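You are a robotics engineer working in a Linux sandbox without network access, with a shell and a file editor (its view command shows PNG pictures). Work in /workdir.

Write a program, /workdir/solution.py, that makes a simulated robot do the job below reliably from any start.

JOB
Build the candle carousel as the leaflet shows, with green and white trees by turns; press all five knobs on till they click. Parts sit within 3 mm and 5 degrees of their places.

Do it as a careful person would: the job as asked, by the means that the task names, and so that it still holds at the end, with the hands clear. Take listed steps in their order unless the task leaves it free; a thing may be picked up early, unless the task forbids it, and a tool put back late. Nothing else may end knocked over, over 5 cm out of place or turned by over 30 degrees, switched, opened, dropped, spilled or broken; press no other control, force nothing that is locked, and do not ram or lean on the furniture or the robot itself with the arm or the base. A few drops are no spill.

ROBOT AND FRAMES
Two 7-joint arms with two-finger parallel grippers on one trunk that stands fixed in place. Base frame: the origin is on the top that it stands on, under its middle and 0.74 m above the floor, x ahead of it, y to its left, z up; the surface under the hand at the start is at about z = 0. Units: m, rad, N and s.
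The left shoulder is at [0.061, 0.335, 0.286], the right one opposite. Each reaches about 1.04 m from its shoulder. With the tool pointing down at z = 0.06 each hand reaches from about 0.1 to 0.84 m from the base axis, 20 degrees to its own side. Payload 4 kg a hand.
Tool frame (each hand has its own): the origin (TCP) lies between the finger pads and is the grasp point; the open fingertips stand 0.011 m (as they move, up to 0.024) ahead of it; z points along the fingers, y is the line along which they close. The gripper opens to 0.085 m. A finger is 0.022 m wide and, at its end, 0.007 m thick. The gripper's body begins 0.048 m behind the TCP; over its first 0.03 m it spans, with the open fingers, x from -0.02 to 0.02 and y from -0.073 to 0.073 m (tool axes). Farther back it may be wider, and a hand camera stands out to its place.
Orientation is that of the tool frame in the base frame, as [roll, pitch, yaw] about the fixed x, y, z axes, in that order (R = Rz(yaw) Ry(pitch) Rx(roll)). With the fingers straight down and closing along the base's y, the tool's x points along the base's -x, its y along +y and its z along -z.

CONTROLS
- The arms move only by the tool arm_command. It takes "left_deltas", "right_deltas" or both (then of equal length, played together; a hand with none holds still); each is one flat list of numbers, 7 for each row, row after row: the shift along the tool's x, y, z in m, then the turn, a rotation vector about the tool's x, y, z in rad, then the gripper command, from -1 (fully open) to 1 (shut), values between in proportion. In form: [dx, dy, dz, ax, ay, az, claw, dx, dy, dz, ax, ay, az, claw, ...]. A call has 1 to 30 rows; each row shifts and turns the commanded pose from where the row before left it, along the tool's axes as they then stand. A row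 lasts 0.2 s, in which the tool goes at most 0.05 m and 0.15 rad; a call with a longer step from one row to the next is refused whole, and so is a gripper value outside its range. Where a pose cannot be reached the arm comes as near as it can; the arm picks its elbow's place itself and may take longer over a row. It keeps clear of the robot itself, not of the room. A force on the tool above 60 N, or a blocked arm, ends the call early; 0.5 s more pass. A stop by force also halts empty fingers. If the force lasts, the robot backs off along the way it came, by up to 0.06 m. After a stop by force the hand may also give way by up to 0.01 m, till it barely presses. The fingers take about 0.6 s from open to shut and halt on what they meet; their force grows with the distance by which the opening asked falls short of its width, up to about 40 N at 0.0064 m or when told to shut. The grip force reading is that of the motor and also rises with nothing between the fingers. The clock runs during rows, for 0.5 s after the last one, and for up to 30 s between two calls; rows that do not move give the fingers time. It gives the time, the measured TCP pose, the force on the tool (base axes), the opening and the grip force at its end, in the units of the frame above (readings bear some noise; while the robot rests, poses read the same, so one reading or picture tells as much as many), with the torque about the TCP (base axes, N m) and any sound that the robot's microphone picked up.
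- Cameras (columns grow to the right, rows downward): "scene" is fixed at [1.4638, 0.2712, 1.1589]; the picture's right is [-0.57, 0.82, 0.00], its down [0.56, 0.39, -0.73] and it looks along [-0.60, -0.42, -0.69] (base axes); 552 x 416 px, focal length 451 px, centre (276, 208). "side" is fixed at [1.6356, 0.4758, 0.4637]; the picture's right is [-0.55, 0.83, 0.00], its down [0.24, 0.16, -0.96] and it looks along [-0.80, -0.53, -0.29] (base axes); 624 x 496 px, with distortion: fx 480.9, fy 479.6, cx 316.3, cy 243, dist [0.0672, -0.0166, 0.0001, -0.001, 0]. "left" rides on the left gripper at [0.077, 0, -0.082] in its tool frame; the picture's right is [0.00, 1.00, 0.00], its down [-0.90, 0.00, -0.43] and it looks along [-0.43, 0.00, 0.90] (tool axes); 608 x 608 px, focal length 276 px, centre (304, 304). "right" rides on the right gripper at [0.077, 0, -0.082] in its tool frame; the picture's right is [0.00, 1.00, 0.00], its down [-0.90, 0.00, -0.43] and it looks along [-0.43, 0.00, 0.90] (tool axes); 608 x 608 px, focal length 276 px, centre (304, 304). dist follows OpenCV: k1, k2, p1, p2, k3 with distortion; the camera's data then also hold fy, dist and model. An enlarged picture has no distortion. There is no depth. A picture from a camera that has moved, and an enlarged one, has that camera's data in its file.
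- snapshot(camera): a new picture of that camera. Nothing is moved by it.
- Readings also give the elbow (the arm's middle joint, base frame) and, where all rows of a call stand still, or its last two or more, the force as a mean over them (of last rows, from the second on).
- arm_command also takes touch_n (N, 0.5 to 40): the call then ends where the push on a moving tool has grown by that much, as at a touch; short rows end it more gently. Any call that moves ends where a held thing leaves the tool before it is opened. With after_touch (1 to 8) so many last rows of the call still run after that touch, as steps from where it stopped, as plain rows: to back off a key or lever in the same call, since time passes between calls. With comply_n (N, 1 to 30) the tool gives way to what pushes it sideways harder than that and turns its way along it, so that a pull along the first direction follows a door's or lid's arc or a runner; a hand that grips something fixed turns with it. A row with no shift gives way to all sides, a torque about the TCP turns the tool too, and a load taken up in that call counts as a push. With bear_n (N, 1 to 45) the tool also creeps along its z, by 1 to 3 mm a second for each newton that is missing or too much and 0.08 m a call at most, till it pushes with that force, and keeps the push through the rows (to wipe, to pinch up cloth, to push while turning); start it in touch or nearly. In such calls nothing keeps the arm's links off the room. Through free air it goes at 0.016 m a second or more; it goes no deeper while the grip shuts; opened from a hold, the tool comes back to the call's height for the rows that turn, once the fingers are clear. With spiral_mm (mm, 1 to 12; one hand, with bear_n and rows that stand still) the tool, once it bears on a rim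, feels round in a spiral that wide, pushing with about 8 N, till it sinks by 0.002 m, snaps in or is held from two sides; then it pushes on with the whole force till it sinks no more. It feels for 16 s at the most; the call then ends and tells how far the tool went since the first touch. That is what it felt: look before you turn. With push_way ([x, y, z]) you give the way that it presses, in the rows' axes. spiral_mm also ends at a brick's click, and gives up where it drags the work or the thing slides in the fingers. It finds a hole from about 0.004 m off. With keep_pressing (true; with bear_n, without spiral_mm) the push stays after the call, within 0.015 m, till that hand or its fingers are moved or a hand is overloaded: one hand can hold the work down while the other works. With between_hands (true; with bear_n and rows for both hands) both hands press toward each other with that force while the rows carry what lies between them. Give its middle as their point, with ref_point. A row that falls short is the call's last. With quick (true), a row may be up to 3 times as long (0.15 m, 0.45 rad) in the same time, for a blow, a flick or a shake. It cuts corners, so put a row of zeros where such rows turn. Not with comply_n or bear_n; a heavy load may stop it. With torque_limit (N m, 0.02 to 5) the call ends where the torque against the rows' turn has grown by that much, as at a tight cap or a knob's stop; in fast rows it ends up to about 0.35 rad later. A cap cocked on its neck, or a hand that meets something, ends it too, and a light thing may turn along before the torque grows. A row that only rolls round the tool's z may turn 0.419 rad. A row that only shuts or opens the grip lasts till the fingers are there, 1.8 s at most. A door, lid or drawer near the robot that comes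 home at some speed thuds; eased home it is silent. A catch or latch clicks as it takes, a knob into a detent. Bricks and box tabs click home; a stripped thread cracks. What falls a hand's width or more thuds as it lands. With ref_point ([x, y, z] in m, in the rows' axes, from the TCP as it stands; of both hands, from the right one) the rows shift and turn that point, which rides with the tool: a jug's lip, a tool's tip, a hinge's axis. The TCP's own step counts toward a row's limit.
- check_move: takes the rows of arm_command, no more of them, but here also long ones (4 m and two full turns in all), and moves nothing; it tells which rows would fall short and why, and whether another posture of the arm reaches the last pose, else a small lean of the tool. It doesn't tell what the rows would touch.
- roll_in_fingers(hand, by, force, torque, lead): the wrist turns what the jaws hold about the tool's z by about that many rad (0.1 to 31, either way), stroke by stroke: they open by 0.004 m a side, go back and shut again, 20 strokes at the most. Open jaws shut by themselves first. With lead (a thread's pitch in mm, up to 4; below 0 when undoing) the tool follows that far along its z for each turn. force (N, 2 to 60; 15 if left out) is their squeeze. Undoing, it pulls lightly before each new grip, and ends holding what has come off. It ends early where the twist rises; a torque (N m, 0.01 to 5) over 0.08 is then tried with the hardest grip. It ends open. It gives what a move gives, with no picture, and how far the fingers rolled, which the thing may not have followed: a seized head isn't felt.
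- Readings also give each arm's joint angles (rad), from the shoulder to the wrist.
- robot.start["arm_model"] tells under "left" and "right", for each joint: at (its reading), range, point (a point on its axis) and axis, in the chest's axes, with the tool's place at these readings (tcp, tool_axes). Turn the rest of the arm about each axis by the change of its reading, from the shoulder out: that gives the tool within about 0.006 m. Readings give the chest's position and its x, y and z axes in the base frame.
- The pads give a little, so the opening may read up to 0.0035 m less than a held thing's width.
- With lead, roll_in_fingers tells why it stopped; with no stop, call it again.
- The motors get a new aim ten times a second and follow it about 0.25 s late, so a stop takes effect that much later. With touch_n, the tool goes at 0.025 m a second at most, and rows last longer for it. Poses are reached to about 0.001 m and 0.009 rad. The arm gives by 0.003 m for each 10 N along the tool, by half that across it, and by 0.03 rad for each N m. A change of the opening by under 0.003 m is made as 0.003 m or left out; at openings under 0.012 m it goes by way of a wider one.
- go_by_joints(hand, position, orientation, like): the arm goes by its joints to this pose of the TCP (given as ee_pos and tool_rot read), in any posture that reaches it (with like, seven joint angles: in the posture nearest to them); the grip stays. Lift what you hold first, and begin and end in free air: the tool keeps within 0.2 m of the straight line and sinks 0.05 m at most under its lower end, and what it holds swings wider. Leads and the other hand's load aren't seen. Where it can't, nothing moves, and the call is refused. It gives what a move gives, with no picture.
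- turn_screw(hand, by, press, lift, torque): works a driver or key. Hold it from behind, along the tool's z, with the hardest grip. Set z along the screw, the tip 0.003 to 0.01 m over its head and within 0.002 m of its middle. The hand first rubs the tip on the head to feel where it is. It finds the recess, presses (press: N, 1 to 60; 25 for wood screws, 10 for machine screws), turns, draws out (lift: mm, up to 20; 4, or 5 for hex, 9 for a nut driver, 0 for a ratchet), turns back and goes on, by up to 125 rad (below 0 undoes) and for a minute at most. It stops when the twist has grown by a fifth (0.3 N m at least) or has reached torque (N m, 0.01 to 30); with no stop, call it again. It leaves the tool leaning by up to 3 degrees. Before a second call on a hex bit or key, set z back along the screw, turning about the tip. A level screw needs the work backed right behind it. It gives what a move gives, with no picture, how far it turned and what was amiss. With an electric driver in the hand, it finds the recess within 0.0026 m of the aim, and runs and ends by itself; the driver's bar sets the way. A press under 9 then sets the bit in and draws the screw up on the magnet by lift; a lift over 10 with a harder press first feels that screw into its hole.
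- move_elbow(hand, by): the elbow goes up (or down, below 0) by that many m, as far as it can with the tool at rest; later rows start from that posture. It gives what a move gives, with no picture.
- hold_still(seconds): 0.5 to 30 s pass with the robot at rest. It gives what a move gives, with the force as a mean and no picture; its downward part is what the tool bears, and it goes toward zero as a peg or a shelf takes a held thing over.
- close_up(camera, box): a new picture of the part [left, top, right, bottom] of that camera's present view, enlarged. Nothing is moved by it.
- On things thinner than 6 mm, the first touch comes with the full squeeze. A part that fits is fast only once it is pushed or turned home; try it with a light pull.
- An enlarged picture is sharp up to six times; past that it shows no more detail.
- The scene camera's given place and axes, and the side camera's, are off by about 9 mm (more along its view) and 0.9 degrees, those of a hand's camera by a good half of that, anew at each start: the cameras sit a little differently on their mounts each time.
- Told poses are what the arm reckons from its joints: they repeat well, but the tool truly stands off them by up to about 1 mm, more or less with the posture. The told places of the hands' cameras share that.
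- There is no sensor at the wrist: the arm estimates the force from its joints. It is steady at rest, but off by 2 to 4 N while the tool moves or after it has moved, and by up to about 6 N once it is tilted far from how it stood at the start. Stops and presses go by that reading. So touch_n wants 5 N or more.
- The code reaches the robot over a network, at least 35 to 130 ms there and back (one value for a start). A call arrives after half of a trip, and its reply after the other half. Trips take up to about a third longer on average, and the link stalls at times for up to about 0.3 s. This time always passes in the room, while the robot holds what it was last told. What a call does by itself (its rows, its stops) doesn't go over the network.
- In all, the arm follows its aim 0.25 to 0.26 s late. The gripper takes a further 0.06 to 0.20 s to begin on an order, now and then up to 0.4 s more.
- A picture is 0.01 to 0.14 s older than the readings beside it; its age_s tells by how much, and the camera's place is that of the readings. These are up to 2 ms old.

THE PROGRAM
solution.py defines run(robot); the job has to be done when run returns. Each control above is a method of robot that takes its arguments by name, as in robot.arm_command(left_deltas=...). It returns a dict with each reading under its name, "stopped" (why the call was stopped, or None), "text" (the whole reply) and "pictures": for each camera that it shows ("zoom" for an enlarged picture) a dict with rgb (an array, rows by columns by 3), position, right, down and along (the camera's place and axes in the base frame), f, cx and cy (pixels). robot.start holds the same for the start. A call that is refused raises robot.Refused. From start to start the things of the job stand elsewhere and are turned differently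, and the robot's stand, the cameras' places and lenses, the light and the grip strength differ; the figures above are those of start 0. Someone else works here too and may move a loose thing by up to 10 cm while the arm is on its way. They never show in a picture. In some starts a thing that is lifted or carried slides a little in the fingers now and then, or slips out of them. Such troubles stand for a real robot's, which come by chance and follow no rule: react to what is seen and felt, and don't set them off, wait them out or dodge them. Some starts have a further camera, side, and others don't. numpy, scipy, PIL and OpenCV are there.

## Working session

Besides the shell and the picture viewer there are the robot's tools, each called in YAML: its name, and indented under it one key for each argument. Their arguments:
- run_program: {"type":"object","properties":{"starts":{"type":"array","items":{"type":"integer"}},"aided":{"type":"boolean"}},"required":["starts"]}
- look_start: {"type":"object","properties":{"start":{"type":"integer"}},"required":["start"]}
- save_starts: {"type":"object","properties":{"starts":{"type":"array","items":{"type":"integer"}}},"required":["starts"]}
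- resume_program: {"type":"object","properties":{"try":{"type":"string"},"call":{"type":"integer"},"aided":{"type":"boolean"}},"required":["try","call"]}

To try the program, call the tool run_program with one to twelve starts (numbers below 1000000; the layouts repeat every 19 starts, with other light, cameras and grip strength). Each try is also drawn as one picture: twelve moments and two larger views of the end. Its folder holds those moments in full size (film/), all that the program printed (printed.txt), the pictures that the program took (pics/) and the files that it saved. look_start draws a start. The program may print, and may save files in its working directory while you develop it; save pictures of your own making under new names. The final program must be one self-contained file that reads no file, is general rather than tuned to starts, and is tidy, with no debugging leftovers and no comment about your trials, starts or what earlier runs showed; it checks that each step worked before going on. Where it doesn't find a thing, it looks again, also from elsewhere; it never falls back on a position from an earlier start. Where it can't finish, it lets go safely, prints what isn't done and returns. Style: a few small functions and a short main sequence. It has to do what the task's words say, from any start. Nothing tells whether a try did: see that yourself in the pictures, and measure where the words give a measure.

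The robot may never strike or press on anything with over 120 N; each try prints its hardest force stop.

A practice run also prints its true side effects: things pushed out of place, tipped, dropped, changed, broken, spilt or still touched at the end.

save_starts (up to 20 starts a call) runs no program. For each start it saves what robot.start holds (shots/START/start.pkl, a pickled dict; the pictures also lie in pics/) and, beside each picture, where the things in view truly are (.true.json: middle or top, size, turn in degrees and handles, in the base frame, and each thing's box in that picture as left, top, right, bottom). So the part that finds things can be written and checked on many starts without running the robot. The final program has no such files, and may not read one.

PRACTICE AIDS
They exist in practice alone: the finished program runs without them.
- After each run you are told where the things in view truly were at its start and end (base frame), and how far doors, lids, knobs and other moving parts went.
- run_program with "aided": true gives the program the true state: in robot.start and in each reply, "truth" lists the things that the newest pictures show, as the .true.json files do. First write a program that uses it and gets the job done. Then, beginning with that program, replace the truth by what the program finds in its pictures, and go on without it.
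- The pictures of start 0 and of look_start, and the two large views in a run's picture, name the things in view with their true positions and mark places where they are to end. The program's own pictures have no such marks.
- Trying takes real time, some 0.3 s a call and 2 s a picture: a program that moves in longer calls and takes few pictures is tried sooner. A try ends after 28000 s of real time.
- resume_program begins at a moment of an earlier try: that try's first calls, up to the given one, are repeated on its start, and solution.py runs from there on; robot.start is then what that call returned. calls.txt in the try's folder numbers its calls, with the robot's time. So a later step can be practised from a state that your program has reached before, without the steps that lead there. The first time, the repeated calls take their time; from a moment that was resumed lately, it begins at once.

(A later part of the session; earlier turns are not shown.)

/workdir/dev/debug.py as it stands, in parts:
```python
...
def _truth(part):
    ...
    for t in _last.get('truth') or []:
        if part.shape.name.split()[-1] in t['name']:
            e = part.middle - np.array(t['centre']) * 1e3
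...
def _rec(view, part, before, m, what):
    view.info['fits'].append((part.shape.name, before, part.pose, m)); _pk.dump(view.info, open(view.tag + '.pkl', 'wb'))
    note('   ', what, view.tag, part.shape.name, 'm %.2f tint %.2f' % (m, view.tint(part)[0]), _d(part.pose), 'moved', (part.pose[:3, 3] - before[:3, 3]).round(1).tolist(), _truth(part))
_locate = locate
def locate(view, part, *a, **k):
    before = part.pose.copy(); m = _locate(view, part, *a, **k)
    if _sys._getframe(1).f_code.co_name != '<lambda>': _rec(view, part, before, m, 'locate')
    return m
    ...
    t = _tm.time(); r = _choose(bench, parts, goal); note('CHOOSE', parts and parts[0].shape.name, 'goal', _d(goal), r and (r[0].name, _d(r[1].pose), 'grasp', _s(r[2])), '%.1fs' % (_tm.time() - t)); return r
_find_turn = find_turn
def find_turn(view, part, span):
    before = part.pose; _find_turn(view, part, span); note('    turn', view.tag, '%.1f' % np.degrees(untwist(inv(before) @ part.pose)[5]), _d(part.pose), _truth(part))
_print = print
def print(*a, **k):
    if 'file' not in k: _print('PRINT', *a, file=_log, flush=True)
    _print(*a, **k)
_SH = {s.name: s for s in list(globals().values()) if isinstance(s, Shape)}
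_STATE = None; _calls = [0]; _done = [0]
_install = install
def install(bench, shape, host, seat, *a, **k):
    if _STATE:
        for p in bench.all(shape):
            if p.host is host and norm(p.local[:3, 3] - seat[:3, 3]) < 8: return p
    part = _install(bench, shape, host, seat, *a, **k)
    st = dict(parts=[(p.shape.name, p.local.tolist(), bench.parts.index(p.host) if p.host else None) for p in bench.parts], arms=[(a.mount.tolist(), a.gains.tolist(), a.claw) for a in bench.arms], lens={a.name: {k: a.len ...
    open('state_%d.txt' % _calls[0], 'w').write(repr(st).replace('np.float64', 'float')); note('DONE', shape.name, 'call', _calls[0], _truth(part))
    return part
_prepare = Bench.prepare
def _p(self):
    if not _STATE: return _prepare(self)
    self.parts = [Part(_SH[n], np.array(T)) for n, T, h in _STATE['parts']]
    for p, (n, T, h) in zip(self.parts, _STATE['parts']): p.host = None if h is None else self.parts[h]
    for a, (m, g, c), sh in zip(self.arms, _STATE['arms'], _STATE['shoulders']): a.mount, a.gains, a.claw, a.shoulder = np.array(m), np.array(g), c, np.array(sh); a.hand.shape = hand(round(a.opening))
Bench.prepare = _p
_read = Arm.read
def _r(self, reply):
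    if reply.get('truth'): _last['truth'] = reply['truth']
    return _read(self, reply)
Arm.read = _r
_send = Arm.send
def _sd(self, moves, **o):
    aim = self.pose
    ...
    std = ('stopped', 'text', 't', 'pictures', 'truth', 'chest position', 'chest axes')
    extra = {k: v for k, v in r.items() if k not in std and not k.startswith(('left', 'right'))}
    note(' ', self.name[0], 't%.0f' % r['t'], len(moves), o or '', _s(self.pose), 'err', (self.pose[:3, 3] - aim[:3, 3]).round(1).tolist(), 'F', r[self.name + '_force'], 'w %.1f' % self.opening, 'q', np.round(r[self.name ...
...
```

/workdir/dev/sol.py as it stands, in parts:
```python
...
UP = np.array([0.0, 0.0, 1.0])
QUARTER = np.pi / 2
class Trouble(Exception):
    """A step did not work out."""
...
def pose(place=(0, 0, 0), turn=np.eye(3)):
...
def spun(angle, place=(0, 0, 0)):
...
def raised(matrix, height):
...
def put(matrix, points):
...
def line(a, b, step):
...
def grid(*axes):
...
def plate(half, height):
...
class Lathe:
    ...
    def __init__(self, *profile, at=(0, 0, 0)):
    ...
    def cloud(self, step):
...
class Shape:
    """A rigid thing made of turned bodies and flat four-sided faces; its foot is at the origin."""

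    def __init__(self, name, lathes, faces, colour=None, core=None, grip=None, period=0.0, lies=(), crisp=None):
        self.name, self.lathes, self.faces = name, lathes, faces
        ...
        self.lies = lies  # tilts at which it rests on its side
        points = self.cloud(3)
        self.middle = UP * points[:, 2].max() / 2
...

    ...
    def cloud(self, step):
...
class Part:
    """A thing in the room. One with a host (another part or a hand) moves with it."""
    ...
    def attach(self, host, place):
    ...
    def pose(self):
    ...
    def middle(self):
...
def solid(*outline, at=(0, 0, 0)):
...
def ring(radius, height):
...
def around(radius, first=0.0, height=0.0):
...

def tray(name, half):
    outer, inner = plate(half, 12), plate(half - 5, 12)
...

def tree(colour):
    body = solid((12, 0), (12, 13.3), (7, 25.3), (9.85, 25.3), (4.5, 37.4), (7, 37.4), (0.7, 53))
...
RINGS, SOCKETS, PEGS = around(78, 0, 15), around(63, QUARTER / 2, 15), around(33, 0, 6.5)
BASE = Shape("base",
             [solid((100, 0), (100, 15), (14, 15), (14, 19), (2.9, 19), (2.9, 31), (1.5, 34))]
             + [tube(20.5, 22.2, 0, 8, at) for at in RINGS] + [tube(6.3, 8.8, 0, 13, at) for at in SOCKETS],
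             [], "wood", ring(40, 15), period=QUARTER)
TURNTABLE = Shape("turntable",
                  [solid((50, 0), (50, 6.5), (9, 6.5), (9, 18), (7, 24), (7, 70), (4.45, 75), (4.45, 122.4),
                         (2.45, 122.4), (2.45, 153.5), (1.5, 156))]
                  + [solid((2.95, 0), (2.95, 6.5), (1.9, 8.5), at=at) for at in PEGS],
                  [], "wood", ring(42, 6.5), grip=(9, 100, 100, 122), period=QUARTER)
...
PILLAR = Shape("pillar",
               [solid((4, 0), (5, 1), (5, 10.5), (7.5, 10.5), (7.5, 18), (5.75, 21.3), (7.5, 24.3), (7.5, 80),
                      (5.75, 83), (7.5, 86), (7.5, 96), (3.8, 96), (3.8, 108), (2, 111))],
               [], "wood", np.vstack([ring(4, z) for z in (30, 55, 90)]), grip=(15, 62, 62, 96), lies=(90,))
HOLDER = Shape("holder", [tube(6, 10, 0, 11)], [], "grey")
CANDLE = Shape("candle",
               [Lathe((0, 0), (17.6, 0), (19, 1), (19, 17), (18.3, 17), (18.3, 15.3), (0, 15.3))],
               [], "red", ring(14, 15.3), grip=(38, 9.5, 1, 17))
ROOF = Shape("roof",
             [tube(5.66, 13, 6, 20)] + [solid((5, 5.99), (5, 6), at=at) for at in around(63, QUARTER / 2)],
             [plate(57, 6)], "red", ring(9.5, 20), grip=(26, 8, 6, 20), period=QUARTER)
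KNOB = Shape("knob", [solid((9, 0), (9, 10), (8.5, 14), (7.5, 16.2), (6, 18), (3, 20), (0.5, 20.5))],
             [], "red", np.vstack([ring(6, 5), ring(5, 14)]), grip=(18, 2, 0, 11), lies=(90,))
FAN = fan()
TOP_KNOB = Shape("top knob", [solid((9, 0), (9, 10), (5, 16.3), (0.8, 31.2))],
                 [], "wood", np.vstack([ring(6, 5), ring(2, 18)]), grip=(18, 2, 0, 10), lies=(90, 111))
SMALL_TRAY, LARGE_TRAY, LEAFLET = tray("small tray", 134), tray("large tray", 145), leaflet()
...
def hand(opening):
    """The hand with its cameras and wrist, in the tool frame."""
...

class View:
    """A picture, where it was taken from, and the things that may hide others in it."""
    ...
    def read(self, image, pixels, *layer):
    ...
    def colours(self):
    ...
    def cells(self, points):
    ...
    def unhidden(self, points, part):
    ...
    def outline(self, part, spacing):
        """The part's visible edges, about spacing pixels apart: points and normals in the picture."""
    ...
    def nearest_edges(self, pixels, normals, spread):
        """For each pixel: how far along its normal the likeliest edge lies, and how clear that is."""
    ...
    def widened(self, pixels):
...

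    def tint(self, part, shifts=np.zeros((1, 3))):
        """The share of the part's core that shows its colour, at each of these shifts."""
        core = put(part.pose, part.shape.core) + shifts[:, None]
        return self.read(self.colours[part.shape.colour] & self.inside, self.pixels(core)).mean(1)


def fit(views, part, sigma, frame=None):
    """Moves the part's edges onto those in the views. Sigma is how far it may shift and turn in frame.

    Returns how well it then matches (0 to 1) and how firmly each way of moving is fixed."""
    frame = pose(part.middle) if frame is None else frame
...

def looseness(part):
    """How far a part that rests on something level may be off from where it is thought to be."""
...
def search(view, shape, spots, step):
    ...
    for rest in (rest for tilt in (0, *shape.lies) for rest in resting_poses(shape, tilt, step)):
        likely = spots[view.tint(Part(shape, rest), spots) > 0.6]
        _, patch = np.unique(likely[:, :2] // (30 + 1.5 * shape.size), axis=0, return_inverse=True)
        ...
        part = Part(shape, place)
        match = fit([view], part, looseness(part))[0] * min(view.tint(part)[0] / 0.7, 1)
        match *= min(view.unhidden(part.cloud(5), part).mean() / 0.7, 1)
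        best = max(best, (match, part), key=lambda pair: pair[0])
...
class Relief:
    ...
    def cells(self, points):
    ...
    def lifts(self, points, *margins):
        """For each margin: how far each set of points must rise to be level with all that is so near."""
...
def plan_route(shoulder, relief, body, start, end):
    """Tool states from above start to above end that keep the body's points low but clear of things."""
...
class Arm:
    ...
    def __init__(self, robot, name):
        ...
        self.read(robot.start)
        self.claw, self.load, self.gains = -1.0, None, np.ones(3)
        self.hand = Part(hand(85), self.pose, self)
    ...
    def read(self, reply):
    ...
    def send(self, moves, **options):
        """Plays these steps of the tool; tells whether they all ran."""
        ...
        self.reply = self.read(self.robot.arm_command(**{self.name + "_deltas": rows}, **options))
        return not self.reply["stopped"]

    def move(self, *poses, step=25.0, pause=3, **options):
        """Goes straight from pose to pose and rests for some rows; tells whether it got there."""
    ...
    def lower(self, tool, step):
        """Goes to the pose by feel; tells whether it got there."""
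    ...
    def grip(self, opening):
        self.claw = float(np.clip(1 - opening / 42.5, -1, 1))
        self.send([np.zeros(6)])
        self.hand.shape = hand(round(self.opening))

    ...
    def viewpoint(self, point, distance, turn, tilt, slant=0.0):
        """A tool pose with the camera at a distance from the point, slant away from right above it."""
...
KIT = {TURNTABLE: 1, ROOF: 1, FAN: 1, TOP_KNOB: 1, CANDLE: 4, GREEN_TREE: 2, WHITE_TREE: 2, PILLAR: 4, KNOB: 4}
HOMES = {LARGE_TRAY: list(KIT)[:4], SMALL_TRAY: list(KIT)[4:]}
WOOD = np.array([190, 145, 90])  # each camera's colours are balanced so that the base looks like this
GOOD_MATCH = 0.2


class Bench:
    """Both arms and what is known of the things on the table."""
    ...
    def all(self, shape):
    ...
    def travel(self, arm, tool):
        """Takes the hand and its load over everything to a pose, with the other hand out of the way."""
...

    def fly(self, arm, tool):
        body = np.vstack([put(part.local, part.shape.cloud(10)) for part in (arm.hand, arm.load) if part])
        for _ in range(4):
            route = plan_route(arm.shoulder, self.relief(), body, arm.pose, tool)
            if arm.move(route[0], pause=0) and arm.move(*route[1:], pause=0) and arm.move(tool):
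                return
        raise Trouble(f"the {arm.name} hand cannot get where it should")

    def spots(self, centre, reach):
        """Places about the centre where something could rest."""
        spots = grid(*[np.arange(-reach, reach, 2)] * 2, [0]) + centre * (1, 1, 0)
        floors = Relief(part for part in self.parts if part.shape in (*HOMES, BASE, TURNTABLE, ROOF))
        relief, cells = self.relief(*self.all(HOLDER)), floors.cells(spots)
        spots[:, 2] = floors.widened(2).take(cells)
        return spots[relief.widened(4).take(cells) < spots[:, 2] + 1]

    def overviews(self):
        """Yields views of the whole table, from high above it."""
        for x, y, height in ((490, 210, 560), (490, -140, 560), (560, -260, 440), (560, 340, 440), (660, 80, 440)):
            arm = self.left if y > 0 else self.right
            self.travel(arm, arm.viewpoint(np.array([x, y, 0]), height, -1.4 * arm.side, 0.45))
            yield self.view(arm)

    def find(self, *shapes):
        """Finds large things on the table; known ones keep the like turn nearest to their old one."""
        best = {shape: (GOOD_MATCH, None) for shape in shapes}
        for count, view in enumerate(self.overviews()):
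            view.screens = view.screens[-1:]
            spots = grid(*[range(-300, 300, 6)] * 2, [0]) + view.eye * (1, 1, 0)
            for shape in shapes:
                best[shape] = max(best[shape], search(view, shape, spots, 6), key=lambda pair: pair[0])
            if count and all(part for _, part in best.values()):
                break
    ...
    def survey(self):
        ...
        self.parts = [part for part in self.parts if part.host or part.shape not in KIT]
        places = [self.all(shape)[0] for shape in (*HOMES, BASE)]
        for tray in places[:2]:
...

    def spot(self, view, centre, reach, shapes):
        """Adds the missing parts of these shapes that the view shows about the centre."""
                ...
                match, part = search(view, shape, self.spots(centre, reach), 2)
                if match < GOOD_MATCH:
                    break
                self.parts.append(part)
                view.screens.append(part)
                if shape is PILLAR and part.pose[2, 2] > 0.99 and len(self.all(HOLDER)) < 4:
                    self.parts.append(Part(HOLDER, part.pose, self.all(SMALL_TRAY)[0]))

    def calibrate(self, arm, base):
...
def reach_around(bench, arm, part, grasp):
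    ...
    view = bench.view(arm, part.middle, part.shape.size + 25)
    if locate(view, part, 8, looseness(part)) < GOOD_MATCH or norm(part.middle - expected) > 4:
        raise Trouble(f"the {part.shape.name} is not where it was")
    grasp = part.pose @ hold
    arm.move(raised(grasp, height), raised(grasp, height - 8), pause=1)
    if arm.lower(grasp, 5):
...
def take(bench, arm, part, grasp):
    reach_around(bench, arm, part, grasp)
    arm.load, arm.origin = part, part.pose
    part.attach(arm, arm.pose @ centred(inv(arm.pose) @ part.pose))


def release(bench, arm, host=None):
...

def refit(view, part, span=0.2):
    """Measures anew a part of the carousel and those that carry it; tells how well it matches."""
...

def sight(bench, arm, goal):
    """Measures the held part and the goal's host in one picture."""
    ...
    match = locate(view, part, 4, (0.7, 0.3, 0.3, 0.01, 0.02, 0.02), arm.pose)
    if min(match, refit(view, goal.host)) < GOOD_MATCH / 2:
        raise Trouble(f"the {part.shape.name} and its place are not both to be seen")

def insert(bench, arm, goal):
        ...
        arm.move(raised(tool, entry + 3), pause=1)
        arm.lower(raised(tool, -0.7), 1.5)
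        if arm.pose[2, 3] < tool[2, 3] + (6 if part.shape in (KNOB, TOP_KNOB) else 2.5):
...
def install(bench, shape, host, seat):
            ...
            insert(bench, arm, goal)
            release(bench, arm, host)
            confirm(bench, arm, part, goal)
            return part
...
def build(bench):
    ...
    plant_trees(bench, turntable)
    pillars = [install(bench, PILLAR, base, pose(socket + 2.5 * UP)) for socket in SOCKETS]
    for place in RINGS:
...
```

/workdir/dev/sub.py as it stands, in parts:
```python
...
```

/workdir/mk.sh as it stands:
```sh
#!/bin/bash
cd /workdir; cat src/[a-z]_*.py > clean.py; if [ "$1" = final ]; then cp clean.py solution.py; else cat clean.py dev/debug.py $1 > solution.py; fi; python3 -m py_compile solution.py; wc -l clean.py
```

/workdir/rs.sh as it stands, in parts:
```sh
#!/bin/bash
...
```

View /workdir/pics/m.png

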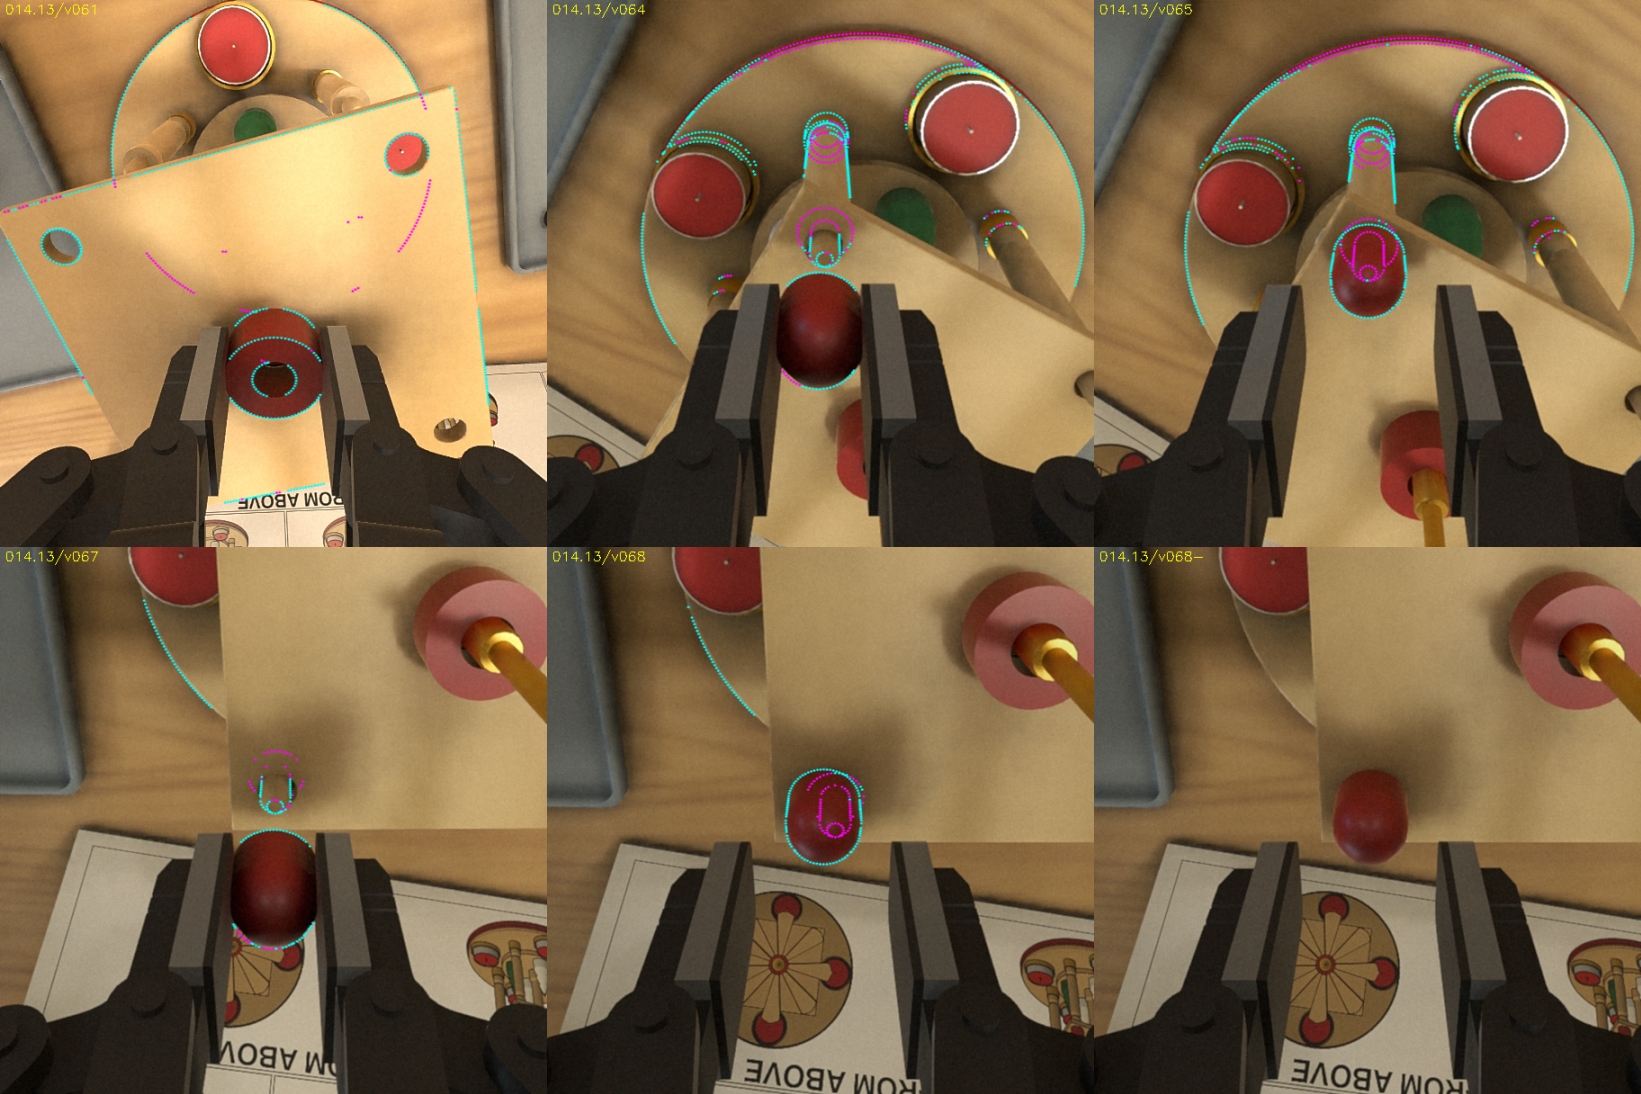

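```bash
cd /workdir && PYTHONPATH=dev python3 - <<'E'
from sub import *
between('a','    def __init__(self, name, lathes','        points = self.cloud(3)','''    def __init__(self, name, lathes, faces, colour=None, core=None, halo=None, crisp=None, grip=None,
                 period=0.0, lies=()):
        self.name, self.lathes, self.faces = name, lathes, faces
        self.colour, self.core, self.halo = colour, core, halo  # the core shows this colour, the halo does not
        self.crisp = crisp or faces  # polygons whose edges show
        self.grip = grip  # width, lowest place of the fingertips, zone of the axis for the pads
        self.period = period  # turn about the axis that leaves it looking the same; 0 if round
        self.lies = lies  # tilts at which it rests on its side
''')
between('b','def tray','def tree','''def border(corners, scale):
    """Points along a polygon that is scaled about its middle."""
    corners = corners.mean(0) + scale * (corners - corners.mean(0))
    return np.vstack([line(corners[k - 1], corners[k], 35)[1:] for k in range(4)])


def tray(name, half):
    outer, inner = plate(half, 12), plate(half - 5, 12)
    rim = [np.array([outer[k - 1], outer[k], inner[k], inner[k - 1]]) for k in range(4)]
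    return Shape(name, [], [plate(half - 5, 6), *rim], "grey", border(outer, 0.95), border(outer, 1.08), [outer],
                 period=QUARTER)


def leaflet():
    sheet = np.array([(0, -210, 4), (0, 210, 4), (-148, 210, 261), (-148, -210, 261)])
    return Shape("leaflet", [], [sheet], "white", border(sheet, 0.88), border(sheet, 1.12), period=2 * np.pi)


''')
sub('b','''KNOB = Shape(''','''PILLAR_TIP = Shape("pillar's tip", [solid((3.8, 0), (3.8, 6), (2, 9))], [])
SPINDLE = Shape("spindle", [solid((4.45, -8), (4.45, 0), (2.45, 0), (2.45, 31.1), (1.5, 33.6))], [])
KNOB = Shape(''')
sub('b','''np.vstack([ring(6, 5), ring(5, 14)]), grip''','''np.vstack([ring(6, 5), ring(5, 14)]), ring(17, 10), grip''')
between('c','    def tint(','\n\ndef fit(','''    def tint(self, part, shifts=np.zeros((1, 3))):
        """How well the colours fit the part at each of these shifts, from 0 to 1."""
        def share(points):
            points = put(part.pose, points)
            pixels = self.pixels(points[self.unhidden(points + shifts.mean(0), part) | (len(shifts) > 1)]
                                 + shifts[:, None])
            return self.read(self.colours[part.shape.colour] & self.inside, pixels).sum(1) / max(pixels.shape[1], 1)

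        return share(part.shape.core) * (1 if part.shape.halo is None else 1 - share(part.shape.halo))
''')
sub('c','spots) > 0.6]','spots) > 0.5]')
sub('c','''min(view.tint(part)[0] / 0.7, 1)
''','''min(view.tint(part)[0] / 0.85, 1) ** 2
''')
between('c','def find_turn','def looseness','''def find_turn(view, part, span):
    """Turns a part that spins freely, by span at most, until it and what stands on it match the view."""
    start, riders = part.pose, [other for other in view.screens if other.host is part]

    def match(turn):
        part.pose = start @ spun(turn)
        points, normals = (np.vstack(pile) for pile in zip(*(view.outline(x, 3) for x in (part, *riders))))
        keep = abs(norm(put(inv(start), points)[:, :2], axis=1) - 33) < 13
        if not keep.any():
            return 0.0
        return view.nearest_edges(view.pixels(points[keep]), normals[keep], 1.5)[1].sum() / (keep.sum() + 20)

    part.pose = start @ spun(max(sorted(np.arange(-span, span, 0.02), key=abs), key=match))


def refit(view, part, span=0.2):
    """Measures anew a part of the carousel, after those that carry it; tells how well it matches."""
    if part.host:
        refit(view, part.host)
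    start, sigma = part.pose, (1.5, 1.5, 0.05, 0.002, 0.002, 0.02)
    if part.shape in (TURNTABLE, FAN):
        find_turn(view, part, span)
    match = fit([view], part, sigma, pose(start[:3, 3]))[0]
    if match < GOOD_MATCH:
        match = locate(view, part, 3 if part.host else 8, sigma, pose(start[:3, 3]))
    if match < GOOD_MATCH:
        part.pose = start
    return match


''')
sub('c','class View:','GOOD_MATCH = 0.2\n\n\nclass View:')
sub('f','GOOD_MATCH = 0.2\n','DECKS = np.array([0, 6, 15, 25.5, 119.5])  # table, trays, base, turntable, roof\n')
sub('e','step=25.0','step=18.0')
sub('e','''        return not self.reply["stopped"]''','''        self.heard += self.reply.get("heard", "")
        return not self.reply["stopped"]''')
sub('e','self.claw, self.load, self.gains = -1.0, None, np.ones(3)','self.claw, self.load, self.heard, self.gains = -1.0, None, "", np.ones(3)')
sub('e','''        self.claw = float(np.clip(1 - opening / 42.5, -1, 1))
        self.send([np.zeros(6)])
''','''        claw, self.claw = self.claw, float(np.clip(1 - opening / 42.5, -1, 1))
        if claw != self.claw:
            self.send([np.zeros(6)])
''')
between('f','    def fly','    def find(','''    def fly(self, arm, tool):
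        relief = self.relief()
        body = np.vstack([put(part.local, part.shape.cloud(8)) for part in (arm.hand, arm.load) if part])
        tool = raised(tool, max(relief.lifts(put(tool, body), 4)[0] + 8, 0))
        for _ in range(3):
            route = plan_route(arm.shoulder, relief, body, arm.pose, tool)
            if arm.move(route[0], pause=0) and arm.move(*route[1:], pause=0) and arm.move(tool):
                return
            if "limit" in (arm.reply["stopped"] or ""):
                break
        raise Trouble(f"the {arm.name} hand cannot get where it should")

    def spots(self, centre, reach):
        """Places about the centre where something could rest."""
        spots = grid(*[np.arange(-reach, reach, 2)] * 2, [0]) + centre * (1, 1, 0)
        relief = self.relief(*self.all(HOLDER))
        spots[:, 2], around_it = (relief.widened(margin).take(relief.cells(spots)) for margin in (2, 4))
        return spots[(abs(spots[:, 2:] - DECKS).min(1) < 0.4) & (around_it < spots[:, 2] + 1)]

    def look_from(self, arm, viewpoint, *zoom):
        """A view from high up, with the fingers out of the way."""
        self.travel(arm, viewpoint)
        arm.grip(85)
        return self.view(arm, *zoom)

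    def overviews(self):
        """Yields views of the whole table."""
        for x, y, height in ((490, 260, 560), (490, -200, 560), (560, -300, 440), (560, 380, 440), (660, 80, 440)):
            arm = self.left if y > 0 else self.right
            yield self.look_from(arm, arm.viewpoint(np.array([x, y, 0]), height, -1.4 * arm.side, 0.35))

''')
between('f','        places = [self.all','    def spot(','''        base, *trays = (self.all(shape)[0] for shape in (BASE, *HOMES))
        refit(self.look_down(base.middle, 0), base)
        for tray in trays:
            view = self.look_down(tray.middle, 0)
            locate(view, tray, 12, looseness(tray))
            self.spot(view, tray.middle, 140, HOMES[tray.shape])
        for turn, aside in ((0.7, 0), (-0.7, 0), (0, (0, -150, 0)), (0, (0, 150, 0)), (0, (-130, 0, 0))):
            for point in (place.middle + aside for place in (base, *trays)):
                if any(len(self.all(shape)) < count for shape, count in KIT.items()):
                    self.spot(self.look_down(point, turn), point, 200, KIT)

    def look_down(self, point, turn):
        arm = min(self.arms, key=lambda arm: norm(arm.shoulder - point))
        return self.look_from(arm, arm.viewpoint(point, 400, turn, 0.2, -0.09), point, 200)

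''')
sub('f','''                if shape is PILLAR and part.pose[2, 2] > 0.99 and len(self.all(HOLDER)) < 4:
                    self.parts.append(Part(HOLDER, part.pose, self.all(SMALL_TRAY)[0]))
''','')
sub('g','''    if locate(view, part, 8, looseness(part)) < GOOD_MATCH or norm(part.middle - expected) > 4:
        raise Trouble(f"the {part.shape.name} is not where it was")
    grasp = part.pose @ hold
''','''    if locate(view, part, 10, looseness(part)) < GOOD_MATCH:
        raise Trouble(f"the {part.shape.name} is not where it was")
    grasp = part.pose @ hold
    if norm(part.middle - expected) > 3 and bench.relief(part).lifts(put(grasp, arm.hand.shape.cloud(4)), 1) > 0:
        raise Trouble(f"there is no room for the fingers beside the {part.shape.name}")
''')
sub('g','''    arm.load, arm.origin = part, part.pose
''','''    arm.load, arm.origin = part, part.pose
    if part.shape is PILLAR and part.pose[2, 2] > 0.99 and len(bench.all(HOLDER)) < 4:
        bench.parts.append(Part(HOLDER, part.pose, bench.all(SMALL_TRAY)[0]))
''')
between('g','def refit','def sight','')
sub('g','< GOOD_MATCH / 2:\n        raise Trouble(f"the {part.shape.name} and its','< GOOD_MATCH:\n        raise Trouble(f"the {part.shape.name} and its')
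between('g','        arm.lower(raised(tool, -0.7)','def install','''        arm.heard = ""
        arm.lower(raised(tool, -0.7), 1.5)
        if "snap" in arm.heard or arm.pose[2, 3] < tool[2, 3] + (4.5 if part.shape in (KNOB, TOP_KNOB) else 2.5):
            return
        arm.move(raised(tool, entry + HOVER))
    raise Trouble(f"the {part.shape.name} does not go into its place")


def press(arm):
    """Bears down harder and harder until a click is heard."""
    for force in (10, 14, 18, 23, 30, 37, 45):
        if "snap" in arm.heard:
            return
        arm.send([np.zeros(6)] * 6, bear_n=force, push_way=(-arm.pose[2, :3]).tolist())
    if "snap" not in arm.heard:
        raise Trouble("the knob does not click")


def confirm(bench, arm, part, goal):
    """Checks in a picture that the part sits at the goal, and looks from other sides if it seems not to."""
    for turn in (None, 0.0, 1.2, -1.2):
        if turn is not None:
            bench.travel(arm, arm.viewpoint(goal.middle, 230, turn, 0, 0.5))
        part.pose = goal.pose
        match = refit(bench.view(arm, part.middle, max(part.shape.size + 25, 65)), part)
        if match > GOOD_MATCH and norm(part.middle - goal.middle) < 3:
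            return
    part.attach(None, part.pose)
    raise Trouble(f"the {part.shape.name} does not sit in its place")


''')
sub('g','''            release(bench, arm, host)
''','''            if shape in (KNOB, TOP_KNOB):
                press(arm)
            release(bench, arm, host)
''')
between('g','    pillars = [install','def run','''    for socket in SOCKETS:
        install(bench, PILLAR, base, pose(socket + 2.5 * UP))
    for place in RINGS:
        install(bench, CANDLE, base, pose(place))
    roof = install(bench, ROOF, base, pose(113.5 * UP))
    for hole in around(63, QUARTER / 2, 6):
        install(bench, KNOB, Part(PILLAR_TIP, roof.pose @ pose(hole), roof), pose())
    fan = install(bench, FAN, Part(SPINDLE, roof.pose @ pose(27.9 * UP), roof), pose())
    install(bench, TOP_KNOB, fan, pose(24.6 * UP))


''')
sub('dev/debug.py',"'m %.2f tint %.2f' % (m, view.tint(part)[0])","'m %.2f' % m + (' tint %.2f' % view.tint(part)[0] if part.shape.core is not None else '')")
sub('dev/debug.py',"if _sys._getframe(1).f_code.co_name != '<lambda>':","if _sys._getframe(1).f_code.co_name not in ('<lambda>', 'refit'):")
sub('dev/debug.py','_find_turn = find_turn','''_refit = refit
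def refit(view, part, *a):
    before = part.local.copy(); m = _refit(view, part, *a); _rec(view, part, part.pose @ inv(part.local) @ before, m, 'refit'); return m
_find_turn = find_turn''')
sub('dev/debug.py',"            if p.host is host and norm(p.local[:3, 3] - seat[:3, 3]) < 8: return p","            if p.host and norm(p.pose[:3, 3] - (host.pose @ seat)[:3, 3]) < 8: return p")
sub('dev/debug.py',"    st = dict(parts=[(p.shape.name, p.local.tolist(), bench.parts.index(p.host) if p.host else None) for p in bench.parts]","    H = lambda p: p.host if p.host is None or p.host in bench.parts else p.host.host\n    st = dict(parts=[(p.shape.name, (inv(H(p).pose) @ p.pose if p.host else p.local).tolist(), bench.parts.index(H(p)) if p.host else None) for p in bench.parts]")
sub('dev/debug.py',"if part.shape.name.split()[-1] in t['name']:","if part.shape.name.split()[-1] in t['name'] and 'centre' in t:")
sub('dev/debug.py',"not k.startswith(('left', 'right'))","not k.startswith(('left', 'right', 'stop'))")
E
cat > dev/x1.py <<'E'
def plant_trees(*a): pass
E
tail -3 runs/014_start13/calls.txt; grep -n '^ *38[0-3]' runs/014_start13/calls.txt | cut -c1-150; ./rs.sh 014_start13 381 dev/x1.py
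```

```text
596 1120.4 s arm_command
597 1121.8 s arm_command
598 1121.8 s close_up
380:380 704.5 s arm_command
381:381 704.5 s close_up
382:382 706.2 s arm_command
383:383 707.5 s arm_command
1115 clean.py
```

```bash
cd /workdir && ls && ls runs | tail -20 && wc -l src/*.py solution.py
```

```text
__pycache__
clean.py
dev
lg
mk.sh
mont.py
pics
rs.sh
runs
shots
solution.py
src
start0
003_start0
004_start1
004_start2
004_start4
004_start9
005_start0
006_start0
007_start2
008_start0
009_start0
010_start9
011_start9
012_start10
012_start13
012_start9
013_start0
013_start9
014_start0
014_start13
014_start9
   190 src/a_geom.py
   102 src/b_parts.py
   219 src/c_vision.py
   130 src/d_plan.py
    85 src/e_arm.py
   155 src/f_bench.py
   234 src/g_work.py
  1229 solution.py
  2344 total
```

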